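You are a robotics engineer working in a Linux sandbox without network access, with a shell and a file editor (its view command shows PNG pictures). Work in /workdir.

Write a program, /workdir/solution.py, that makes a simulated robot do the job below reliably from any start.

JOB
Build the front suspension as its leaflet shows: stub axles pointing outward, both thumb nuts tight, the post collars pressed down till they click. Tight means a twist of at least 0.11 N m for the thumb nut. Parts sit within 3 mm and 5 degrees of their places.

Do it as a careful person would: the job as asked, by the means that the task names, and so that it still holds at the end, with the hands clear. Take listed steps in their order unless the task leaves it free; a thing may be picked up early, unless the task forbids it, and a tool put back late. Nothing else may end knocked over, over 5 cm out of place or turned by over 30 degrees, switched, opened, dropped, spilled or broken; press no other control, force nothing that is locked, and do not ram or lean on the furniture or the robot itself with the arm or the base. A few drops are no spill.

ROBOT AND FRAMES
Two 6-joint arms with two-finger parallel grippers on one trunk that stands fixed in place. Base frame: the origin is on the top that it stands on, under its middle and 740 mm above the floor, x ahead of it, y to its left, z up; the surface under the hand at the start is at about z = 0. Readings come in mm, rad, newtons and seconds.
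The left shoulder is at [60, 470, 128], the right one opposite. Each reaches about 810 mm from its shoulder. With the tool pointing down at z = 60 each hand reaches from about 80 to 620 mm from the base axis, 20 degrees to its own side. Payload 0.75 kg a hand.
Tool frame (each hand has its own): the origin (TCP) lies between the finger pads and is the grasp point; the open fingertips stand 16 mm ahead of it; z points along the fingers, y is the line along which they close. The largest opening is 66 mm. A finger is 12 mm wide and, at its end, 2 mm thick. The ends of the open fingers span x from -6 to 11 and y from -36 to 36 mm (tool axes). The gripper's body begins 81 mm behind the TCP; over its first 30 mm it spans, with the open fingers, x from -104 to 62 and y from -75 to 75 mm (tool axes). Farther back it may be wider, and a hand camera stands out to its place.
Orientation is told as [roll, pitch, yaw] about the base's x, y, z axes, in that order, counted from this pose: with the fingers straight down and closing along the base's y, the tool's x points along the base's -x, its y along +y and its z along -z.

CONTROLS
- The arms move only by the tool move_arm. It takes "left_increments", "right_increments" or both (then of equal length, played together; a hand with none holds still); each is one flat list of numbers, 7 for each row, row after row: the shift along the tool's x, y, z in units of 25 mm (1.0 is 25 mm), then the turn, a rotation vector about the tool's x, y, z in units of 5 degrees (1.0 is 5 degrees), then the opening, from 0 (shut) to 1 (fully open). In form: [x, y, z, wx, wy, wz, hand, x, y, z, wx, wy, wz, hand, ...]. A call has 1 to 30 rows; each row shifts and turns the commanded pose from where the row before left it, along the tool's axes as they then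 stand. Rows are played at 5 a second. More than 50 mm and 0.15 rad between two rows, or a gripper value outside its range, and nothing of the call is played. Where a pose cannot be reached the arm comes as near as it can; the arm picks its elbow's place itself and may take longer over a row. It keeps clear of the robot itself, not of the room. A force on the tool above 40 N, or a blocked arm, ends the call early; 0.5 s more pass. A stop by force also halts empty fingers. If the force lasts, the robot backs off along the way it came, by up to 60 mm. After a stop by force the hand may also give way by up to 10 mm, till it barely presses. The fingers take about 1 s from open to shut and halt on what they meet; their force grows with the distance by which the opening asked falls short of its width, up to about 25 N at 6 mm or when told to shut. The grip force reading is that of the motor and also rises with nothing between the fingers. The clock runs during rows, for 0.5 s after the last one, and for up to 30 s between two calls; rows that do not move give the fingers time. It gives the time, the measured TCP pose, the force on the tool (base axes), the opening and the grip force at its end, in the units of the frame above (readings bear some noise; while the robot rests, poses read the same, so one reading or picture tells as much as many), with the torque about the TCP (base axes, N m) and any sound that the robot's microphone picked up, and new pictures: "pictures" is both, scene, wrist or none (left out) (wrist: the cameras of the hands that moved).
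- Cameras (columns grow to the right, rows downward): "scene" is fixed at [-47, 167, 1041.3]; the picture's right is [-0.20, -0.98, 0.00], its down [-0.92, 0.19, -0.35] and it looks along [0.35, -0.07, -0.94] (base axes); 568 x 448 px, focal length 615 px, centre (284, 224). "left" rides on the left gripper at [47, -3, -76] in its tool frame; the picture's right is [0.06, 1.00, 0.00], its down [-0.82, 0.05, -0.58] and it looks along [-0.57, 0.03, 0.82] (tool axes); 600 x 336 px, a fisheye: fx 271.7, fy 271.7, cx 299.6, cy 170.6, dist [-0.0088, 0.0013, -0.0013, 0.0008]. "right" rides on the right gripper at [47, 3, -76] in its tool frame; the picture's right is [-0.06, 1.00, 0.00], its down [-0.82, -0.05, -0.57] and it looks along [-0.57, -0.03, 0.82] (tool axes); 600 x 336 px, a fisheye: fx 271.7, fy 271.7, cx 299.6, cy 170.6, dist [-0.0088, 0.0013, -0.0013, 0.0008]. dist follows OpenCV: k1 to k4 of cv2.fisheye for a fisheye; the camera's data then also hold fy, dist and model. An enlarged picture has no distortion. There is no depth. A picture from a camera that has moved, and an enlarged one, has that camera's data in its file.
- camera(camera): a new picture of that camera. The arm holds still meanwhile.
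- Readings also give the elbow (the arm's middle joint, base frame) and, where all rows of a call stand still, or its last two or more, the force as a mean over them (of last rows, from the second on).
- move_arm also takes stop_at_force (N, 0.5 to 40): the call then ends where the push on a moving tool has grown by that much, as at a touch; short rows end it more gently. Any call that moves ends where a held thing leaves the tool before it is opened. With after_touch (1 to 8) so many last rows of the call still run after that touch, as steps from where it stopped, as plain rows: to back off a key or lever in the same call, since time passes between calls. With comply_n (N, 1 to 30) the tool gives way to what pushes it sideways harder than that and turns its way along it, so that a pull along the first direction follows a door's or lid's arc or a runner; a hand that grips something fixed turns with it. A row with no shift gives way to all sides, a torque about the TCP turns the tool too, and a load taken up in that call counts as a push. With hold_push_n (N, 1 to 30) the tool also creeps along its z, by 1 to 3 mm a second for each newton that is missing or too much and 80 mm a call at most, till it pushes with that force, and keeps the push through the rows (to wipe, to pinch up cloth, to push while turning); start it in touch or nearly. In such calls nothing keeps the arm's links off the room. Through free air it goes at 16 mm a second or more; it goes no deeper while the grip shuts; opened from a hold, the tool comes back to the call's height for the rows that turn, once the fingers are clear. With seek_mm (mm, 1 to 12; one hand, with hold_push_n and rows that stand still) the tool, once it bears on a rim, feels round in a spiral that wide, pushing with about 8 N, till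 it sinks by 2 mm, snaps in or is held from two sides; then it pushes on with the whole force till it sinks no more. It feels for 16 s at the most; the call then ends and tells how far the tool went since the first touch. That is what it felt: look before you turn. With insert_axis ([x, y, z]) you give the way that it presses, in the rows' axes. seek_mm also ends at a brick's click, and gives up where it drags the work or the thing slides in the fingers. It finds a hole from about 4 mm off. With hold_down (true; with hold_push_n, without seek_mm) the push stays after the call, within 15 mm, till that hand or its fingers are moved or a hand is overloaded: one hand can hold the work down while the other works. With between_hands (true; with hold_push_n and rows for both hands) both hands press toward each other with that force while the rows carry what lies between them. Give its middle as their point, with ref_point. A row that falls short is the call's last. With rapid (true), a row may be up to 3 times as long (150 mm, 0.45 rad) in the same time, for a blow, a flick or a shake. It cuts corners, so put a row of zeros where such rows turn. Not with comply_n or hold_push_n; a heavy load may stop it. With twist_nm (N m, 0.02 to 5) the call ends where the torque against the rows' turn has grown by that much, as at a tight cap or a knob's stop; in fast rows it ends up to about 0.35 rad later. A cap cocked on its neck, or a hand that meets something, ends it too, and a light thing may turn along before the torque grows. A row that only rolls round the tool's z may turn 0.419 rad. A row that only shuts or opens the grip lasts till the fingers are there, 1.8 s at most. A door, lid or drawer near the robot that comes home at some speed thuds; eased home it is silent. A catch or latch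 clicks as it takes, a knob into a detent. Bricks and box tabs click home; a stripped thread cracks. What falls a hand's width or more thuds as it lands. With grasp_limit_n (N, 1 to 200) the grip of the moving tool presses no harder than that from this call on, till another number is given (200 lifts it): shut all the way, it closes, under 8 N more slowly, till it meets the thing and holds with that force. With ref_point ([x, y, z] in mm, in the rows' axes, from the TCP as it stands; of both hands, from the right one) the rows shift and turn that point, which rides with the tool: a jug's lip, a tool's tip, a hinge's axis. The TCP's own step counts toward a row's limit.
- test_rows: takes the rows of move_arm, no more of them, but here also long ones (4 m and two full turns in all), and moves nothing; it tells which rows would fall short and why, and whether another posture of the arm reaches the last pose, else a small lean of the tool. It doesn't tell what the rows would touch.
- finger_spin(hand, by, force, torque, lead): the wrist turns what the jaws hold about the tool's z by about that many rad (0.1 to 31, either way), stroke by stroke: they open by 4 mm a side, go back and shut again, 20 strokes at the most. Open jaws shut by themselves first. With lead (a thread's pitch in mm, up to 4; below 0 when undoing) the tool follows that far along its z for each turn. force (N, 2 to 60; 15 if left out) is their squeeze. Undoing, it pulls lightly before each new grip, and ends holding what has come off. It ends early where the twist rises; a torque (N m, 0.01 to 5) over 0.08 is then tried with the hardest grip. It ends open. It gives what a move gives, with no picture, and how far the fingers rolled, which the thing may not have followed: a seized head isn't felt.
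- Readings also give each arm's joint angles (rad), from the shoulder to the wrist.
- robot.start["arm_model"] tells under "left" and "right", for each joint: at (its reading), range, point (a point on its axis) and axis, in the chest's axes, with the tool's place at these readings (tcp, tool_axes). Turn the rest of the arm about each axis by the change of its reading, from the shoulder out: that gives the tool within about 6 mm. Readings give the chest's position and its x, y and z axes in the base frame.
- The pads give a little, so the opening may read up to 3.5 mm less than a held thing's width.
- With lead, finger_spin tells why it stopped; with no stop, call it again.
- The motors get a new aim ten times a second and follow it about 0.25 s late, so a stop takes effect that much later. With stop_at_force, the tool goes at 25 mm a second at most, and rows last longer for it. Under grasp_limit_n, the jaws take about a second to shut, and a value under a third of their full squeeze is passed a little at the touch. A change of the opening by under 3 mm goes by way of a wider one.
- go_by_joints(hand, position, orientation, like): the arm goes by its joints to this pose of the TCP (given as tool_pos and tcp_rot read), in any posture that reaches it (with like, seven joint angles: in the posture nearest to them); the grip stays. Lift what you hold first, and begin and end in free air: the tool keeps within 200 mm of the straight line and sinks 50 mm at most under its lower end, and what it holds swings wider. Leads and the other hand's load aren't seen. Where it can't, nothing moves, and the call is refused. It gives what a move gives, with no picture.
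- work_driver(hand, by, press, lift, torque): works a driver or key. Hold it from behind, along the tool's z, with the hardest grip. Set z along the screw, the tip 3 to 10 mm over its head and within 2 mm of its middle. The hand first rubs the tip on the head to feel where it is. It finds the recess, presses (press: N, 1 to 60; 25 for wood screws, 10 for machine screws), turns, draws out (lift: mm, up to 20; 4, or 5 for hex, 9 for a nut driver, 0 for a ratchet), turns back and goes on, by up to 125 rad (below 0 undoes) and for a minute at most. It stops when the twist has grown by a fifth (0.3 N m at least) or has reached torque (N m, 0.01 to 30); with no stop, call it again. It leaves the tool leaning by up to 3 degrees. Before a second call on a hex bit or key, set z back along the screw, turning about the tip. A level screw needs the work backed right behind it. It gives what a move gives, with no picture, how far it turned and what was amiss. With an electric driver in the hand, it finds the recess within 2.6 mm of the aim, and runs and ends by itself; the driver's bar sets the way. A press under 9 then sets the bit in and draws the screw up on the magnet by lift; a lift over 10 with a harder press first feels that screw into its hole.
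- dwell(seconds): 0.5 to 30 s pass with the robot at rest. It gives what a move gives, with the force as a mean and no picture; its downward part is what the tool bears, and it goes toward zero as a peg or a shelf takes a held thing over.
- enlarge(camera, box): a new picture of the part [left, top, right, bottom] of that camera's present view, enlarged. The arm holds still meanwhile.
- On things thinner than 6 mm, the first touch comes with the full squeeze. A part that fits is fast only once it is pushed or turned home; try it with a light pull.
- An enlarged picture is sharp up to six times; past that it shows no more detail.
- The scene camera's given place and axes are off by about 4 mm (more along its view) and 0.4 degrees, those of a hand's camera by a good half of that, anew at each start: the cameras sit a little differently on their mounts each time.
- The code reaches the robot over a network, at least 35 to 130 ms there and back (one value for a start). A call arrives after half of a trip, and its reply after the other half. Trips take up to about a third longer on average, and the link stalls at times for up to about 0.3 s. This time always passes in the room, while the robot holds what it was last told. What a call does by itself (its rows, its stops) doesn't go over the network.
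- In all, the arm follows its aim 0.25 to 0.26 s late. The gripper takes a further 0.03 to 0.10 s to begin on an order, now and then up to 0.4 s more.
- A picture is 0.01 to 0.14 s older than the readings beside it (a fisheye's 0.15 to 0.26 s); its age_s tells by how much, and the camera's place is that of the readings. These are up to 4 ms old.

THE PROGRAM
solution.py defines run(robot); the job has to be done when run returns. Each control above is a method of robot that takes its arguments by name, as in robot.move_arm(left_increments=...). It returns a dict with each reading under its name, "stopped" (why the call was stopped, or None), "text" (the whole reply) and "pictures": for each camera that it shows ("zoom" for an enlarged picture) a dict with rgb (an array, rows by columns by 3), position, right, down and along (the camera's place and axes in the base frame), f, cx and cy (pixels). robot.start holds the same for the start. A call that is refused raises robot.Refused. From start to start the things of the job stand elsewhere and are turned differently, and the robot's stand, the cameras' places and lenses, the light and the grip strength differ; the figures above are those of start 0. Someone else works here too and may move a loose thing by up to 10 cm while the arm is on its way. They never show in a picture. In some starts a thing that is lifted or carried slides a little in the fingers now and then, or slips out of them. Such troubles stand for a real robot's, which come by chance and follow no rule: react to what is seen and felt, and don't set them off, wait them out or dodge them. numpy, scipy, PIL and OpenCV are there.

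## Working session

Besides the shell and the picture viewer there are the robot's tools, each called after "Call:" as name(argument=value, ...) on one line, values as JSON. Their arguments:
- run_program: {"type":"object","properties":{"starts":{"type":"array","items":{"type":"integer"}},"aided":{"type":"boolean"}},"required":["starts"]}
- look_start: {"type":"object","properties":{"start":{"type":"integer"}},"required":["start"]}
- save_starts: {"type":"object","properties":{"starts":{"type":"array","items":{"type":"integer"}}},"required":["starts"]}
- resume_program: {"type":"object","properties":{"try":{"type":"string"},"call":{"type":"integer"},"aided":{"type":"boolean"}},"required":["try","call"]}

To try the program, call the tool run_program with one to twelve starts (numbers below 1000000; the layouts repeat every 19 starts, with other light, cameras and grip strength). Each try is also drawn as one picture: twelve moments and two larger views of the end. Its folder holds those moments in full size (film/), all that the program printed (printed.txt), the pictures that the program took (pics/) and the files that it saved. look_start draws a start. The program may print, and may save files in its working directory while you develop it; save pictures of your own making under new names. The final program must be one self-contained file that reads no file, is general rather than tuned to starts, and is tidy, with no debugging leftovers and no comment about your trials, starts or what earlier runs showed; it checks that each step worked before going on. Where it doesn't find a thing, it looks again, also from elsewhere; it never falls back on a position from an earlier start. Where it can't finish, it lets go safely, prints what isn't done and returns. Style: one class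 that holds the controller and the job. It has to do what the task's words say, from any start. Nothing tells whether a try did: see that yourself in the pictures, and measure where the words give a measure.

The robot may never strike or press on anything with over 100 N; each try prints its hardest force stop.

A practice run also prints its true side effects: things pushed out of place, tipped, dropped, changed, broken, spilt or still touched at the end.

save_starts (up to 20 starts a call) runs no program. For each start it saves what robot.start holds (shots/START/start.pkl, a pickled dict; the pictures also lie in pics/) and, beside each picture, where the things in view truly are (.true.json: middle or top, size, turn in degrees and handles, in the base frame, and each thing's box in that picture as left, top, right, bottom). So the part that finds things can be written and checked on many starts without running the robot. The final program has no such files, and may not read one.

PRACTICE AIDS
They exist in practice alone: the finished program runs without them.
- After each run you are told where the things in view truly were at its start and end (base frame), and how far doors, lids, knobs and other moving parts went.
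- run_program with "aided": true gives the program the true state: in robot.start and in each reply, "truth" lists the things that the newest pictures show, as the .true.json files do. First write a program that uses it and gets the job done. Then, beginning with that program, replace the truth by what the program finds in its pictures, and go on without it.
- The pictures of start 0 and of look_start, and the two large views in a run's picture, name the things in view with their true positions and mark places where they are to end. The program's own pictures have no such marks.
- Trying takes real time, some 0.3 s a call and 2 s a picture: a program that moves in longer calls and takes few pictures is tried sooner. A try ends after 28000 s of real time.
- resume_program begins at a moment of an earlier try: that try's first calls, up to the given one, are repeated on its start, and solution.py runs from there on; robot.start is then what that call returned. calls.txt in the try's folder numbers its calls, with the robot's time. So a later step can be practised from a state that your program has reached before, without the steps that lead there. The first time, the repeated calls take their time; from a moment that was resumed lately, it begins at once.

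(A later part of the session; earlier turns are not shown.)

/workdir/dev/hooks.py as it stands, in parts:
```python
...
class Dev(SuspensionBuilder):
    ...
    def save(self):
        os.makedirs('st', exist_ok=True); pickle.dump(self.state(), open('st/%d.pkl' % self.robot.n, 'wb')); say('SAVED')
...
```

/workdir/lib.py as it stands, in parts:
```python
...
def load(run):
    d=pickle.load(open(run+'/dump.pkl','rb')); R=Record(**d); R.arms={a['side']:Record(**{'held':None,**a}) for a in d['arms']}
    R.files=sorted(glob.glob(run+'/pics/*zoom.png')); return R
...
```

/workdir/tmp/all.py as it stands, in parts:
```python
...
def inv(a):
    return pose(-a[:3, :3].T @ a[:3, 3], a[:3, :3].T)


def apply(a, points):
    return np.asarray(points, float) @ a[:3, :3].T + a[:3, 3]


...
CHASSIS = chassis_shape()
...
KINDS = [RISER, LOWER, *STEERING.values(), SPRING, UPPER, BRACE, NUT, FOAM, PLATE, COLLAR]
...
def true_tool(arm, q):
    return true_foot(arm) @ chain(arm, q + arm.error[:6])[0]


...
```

```bash
cd /workdir && cat > col2.py <<'E'
from lib import *
K={k.name:k for k in KINDS}
R=load('runs/022_start46')
for n in (433,435):
    m=[m for m in R.moves if m['n']<=n][-1]; V=[v for v in R.views if v['call']<=n][-1]
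    arm=R.arms[m['side']]; t=true_tool(arm,m['q1'])
    cl=np.concatenate([apply(p,K[nm].shape.cloud) for nm,p,f in V['parts'] if f]+[apply(R.chassis,CHASSIS.cloud)])
    L=apply(inv(t),cl); L=L[(L[:,2]<-55)]
    u=np.unique(np.round(L/8),axis=0,return_index=True)[1]; L=L[u]
    print(n,L[np.argsort(L[:,2])][:25].round().tolist())
E
python col2.py; python -c "
from PIL import Image
a=Image.open('runs/022_start46/film/11_877s.png').crop((130,60,430,300)).resize((900,720),Image.BICUBIC); a.save('tmp/o.png')"
```

```text
433 [[-103.0, 29.0, -94.0], [-105.0, -19.0, -94.0], [-108.0, -20.0, -92.0], [-108.0, -19.0, -88.0], [-107.0, 29.0, -87.0], [-109.0, -19.0, -86.0], [-121.0, -21.0, -84.0], [-109.0, 29.0, -84.0], [-121.0, -12.0, -84.0], [-116.0, -37.0, -82.0], [-116.0, -40.0, -82.0], [-116.0, -21.0, -81.0], [-114.0, -46.0, -81.0], [-117.0, 31.0, -81.0], [-117.0, 45.0, -81.0], [-115.0, -15.0, -81.0], [-117.0, 38.0, -80.0], [-115.0, -11.0, -80.0], [-123.0, -13.0, -80.0], [-112.0, -55.0, -80.0], [-123.0, -11.0, -80.0], [-112.0, -29.0, -79.0], [-111.0, -61.0, -79.0], [-115.0, 54.0, -79.0], [-112.0, 29.0, -78.0]]
435 [[-105.0, -19.0, -93.0], [-103.0, 29.0, -93.0], [-109.0, -19.0, -92.0], [-107.0, -19.0, -91.0], [-109.0, 33.0, -86.0], [-110.0, -19.0, -86.0], [-108.0, 29.0, -86.0], [-121.0, -21.0, -84.0], [-121.0, -16.0, -84.0], [-116.0, -43.0, -82.0], [-115.0, -46.0, -82.0], [-113.0, -55.0, -81.0], [-116.0, -15.0, -81.0], [-115.0, -11.0, -80.0], [-112.0, -61.0, -80.0], [-114.0, -25.0, -80.0], [-124.0, -13.0, -80.0], [-117.0, 31.0, -80.0], [-113.0, -29.0, -79.0], [-123.0, -11.0, -79.0], [-117.0, 45.0, -79.0], [-117.0, 38.0, -79.0], [-110.0, -76.0, -79.0], [-109.0, -70.0, -79.0], [-116.0, 51.0, -78.0]]
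```

View /workdir/tmp/o.png

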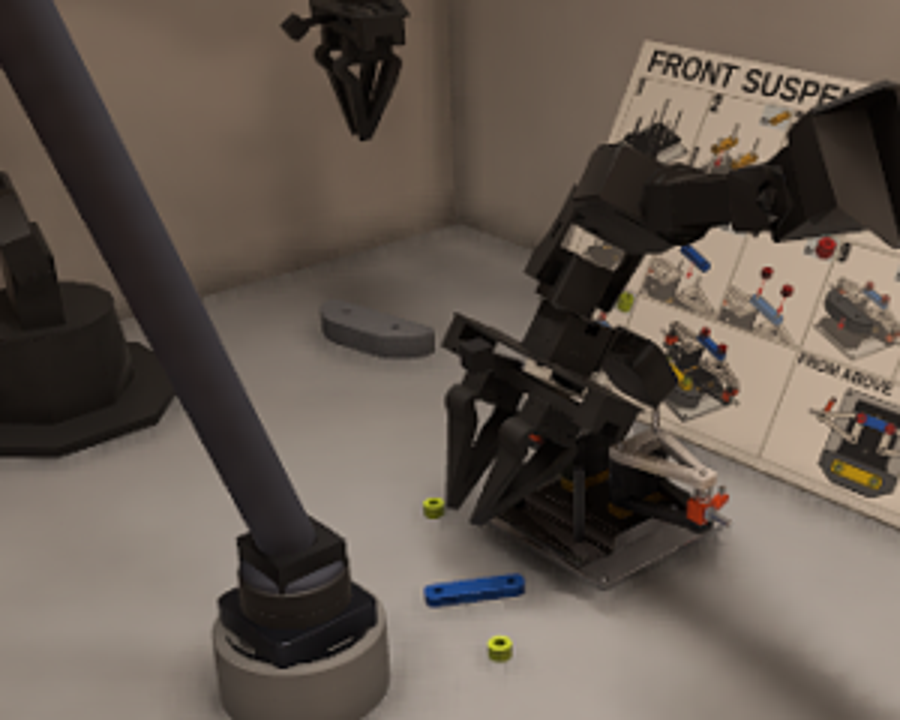

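```bash
cd /workdir && grep -n -A50 "plan thumb nut" runs/022_start52/log.txt | cut -c1-170 | sed -n 1,62p
```

```text
205: 904 121 c515 v116 plan thumb nut [340.63 236.84   0.  ] left 0.00 0.00 False
206- 909 121 c517 v117 inspect thumb nut 0.33 [ 1.45 -0.12 -1.07] [ 0.53 -0.13  0.08 -0.05  0.13 -0.2 ]
207- 916 121 c522 v117 grasp 14.40 [ 0.67 -0.87  0.01  0.48  0.16 -0.02] 33.00
208- 918 122 c524 v118 grip thumb nut 0.31 105.30 [-0.1   0.11  0.29 -0.35  0.1  -0.02] 14.40
209- 924 122 c526 v119 chassis 0.68 561.82 [ 0.08  0.35  0.57 -0.13 -0.19  0.02]
210- 926 123 c528 v120 grip thumb nut 0.24 105.30 [ 0.07  0.03 -0.18 -0.02  0.2   0.01] 14.40
211- 933 123 c533 v120 engage 0 0 [0.02 0.51 0.61]
212- 934 123 c534 v120 sink 5 [-0.29 -1.1  -3.12] [14.25, -13.1, 2.09]
213- 936 123 c535 v120 sink 8 [ 0.41 -0.7  -4.84] [4.77, -5.22, -0.55]
214- 937 123 c536 v120 sink 2 [ 0.15 -0.77  0.09] [1.4, -0.67, 4.91]
215- 940 123 c539 v121 check thumb nut 0.31 144.27 [ 0.39  0.42  0.86  0.27 -0.34  0.43] [0.31 0.31] 0.10
216- 947 123 c541 v122 chassis 0.78 581.65 [-0.34 -0.1   0.27 -0.04  0.06  0.01]
217- 947 123 c541 v122 tighten left 0.00
218- 959 123 c547 v122 stroke 0 [-0.12  0.39  9.34] 14.40 [0.08 0.15 8.64] -2.09 14.40 False
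219- 982 123 c554 v122 stroke 1 [ 0.   -0.18  7.85] 14.40 [0.54 0.39 7.69] -2.08 14.40 False
220-1004 123 c561 v122 stroke 2 [0.05 0.16 8.69] 14.40 [0.36 0.31 8.2 ] -2.09 14.40 False
221-1023 124 c568 v122 stroke 3 [0.07 0.08 9.51] 14.40 [0.31 0.22 8.94] -2.09 14.40 False
222-1046 124 c577 v122 stroke 4 [-0.06 -0.02  8.  ] 14.40 [0.09 0.13 7.44] -2.09 14.40 False
223-1067 124 c584 v122 stroke 5 [0.09 0.53 8.04] 14.40 [-0.42 -0.04  7.63] -2.09 14.40 False
224-1088 124 c593 v122 stroke 6 [-0.01 -0.09  7.74] 14.40 [0.38 0.3  7.43] -2.09 14.40 False
225-1111 124 c600 v122 stroke 7 [0.19 0.28 7.34] 14.40 [0.17 0.22 7.12] -2.09 14.40 False
226-1135 124 c607 v122 stroke 8 [0.08 0.   7.72] 14.40 [0.18 0.16 7.22] -2.10 14.40 False
227-1149 124 c615 v122 STOP move_arm stopped in row 4 (left hand): the torque grew by the amount asked; the commanded pose is now the measured one []
228-1149 124 c615 v122 seated 1.74 [0.15 0.21 8.7 ]
229-1151 124 c616 v122 STOP move_arm stopped in row 4 (left hand): the torque grew by the amount asked; the commanded pose is now the measured one []
230-1153 124 c617 v122 STOP move_arm stopped in row 5 (left hand): the torque grew by the amount asked; the commanded pose is now the measured one []
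231-1153 124 c617 v122 more True
232-1153 124 c617 v122 stroke 9 [0.15 0.14 8.7 ] 14.40 [0.24 0.22 8.79] 1.47 14.40 True
233-1157 125 c621 v123 check thumb nut 0.38 143.07 [ 0.25  0.29  0.83  0.82 -0.6   0.3 ] [0.38 0.38] 0.19
234-1157 125 c621 v123 SAVED
235:1157 125 c621 v123 plan thumb nut [262.75 -78.48   0.  ] left 0.84 8.00 False
236-1165 126 c623 v124 inspect thumb nut 0.31 [ 1.27 -0.09 -0.44] [ 1.33 -1.47 -0.13  0.09 -0.11  0.25]
237-1175 126 c630 v124 grasp 14.40 [-1.83  0.19  1.8  -0.19 -0.15 -0.  ] 33.20
238-1177 126 c632 v125 grip thumb nut 0.30 105.60 [-0.55  0.07  0.5   0.07  0.89 -0.08] 14.40
239-1181 127 c634 v126 chassis 0.64 262.16 [-0.07  0.33  0.07 -0.08 -0.11  0.03]
240-1183 127 c636 v127 grip thumb nut 0.29 105.62 [-0.04 -0.01  0.05 -0.09 -0.11 -0.02] 14.40
241-1186 127 c638 v127 engage 0 0 [0.1  0.   1.97]
242-1188 127 c639 v127 sink 5 [ 0.3  -0.42 -4.16] [-1.21, 1.52, -1.21]
243-1189 127 c640 v127 sink 2 [ 0.66 -0.79 -0.  ] [12.53, -13.16, 8.23]
244-1192 127 c643 v128 check thumb nut 0.29 146.99 [-0.14 -0.32  0.66  0.64 -0.54  1.03] [0.29 0.29] 0.08
245-1198 128 c645 v129 chassis 0.70 884.50 [-0.27  0.    0.54  0.09  0.08 -0.02]
246-1198 128 c645 v129 tighten left 1.75
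247-1217 128 c654 v129 stroke 0 [-0.45 -2.18  6.06] 14.40 [1.96 0.56 5.85] -2.08 14.40 False
248-1239 128 c664 v129 stroke 1 [-0.66 -1.22  9.86] 14.40 [1.63 0.65 9.66] -2.08 14.40 False
249-1257 128 c674 v129 STOP move_arm stopped in row 4 (left hand): the torque grew by the amount asked; the commanded pose is now the measured one []
250-1257 128 c674 v129 seated 1.65 [-7.74 -6.53 10.41]
251-1260 128 c675 v129 STOP move_arm stopped in row 7 (left hand): the torque grew by the amount asked; the commanded pose is now the measured one []
252-1262 128 c676 v129 more False
253-1262 128 c676 v129 stroke 2 [-2.11 -6.1  10.04] 12.50 [-12.55  -5.38   8.58] 1.00 0.00 True
254-1266 128 c680 v130 check thumb nut 0.33 145.66 [0.28 0.49 3.57 0.01 0.15 0.7 ] [0.06 0.33] 0.30
255-1266 128 c680 v130 SAVED
256-1266 128 c680 v130 plan foam bumper [588.61 366.35   0.  ] left 0.00 0.00 False
257-1272 129 c682 v131 inspect foam bumper 0.59 [-0.03  0.02 -0.23] [ 0.09  0.74  0.55 -0.21 -0.03 -0.  ]
258-1282 129 c689 v131 grasp 41.00 [ 1.22 -1.44  2.42  0.05  0.38  0.24] 32.80
259-1284 129 c691 v132 grip foam bumper 0.57 318.55 [ 0.01  0.06 -0.45 -0.43 -0.97 -0.31] 41.00
260-1290 130 c693 v133 chassis 0.59 88.02 [ 0.13 -0.05  0.2  -0.03  0.03 -0.08]
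261-1292 130 c695 v134 grip foam bumper 0.57 306.09 [ 0.08 -0.04  5.04  0.22  1.36  0.14] 41.00
262-1298 130 c700 v134 engage 0 0 [ 0.22 -0.38  5.22  0.16 -0.38  5.02]
263-1300 130 c701 v134 sink 5 [-0.46  0.73 -6.54 -0.51  0.73 -6.81] [2.45, -3.62, 5.37]
264-1305 130 c702 v134 sink 2 [-0.48  0.47  0.06 -0.49  0.47  0.26] [3.66, -4.42, 15.97]
265-1308 131 c705 v135 check foam bumper 0.57 382.78 [-0.45  0.42 -0.1  -0.16 -0.16  0.04] [0.57 0.57] 0.56
266-1308 131 c705 v135 SAVED
```

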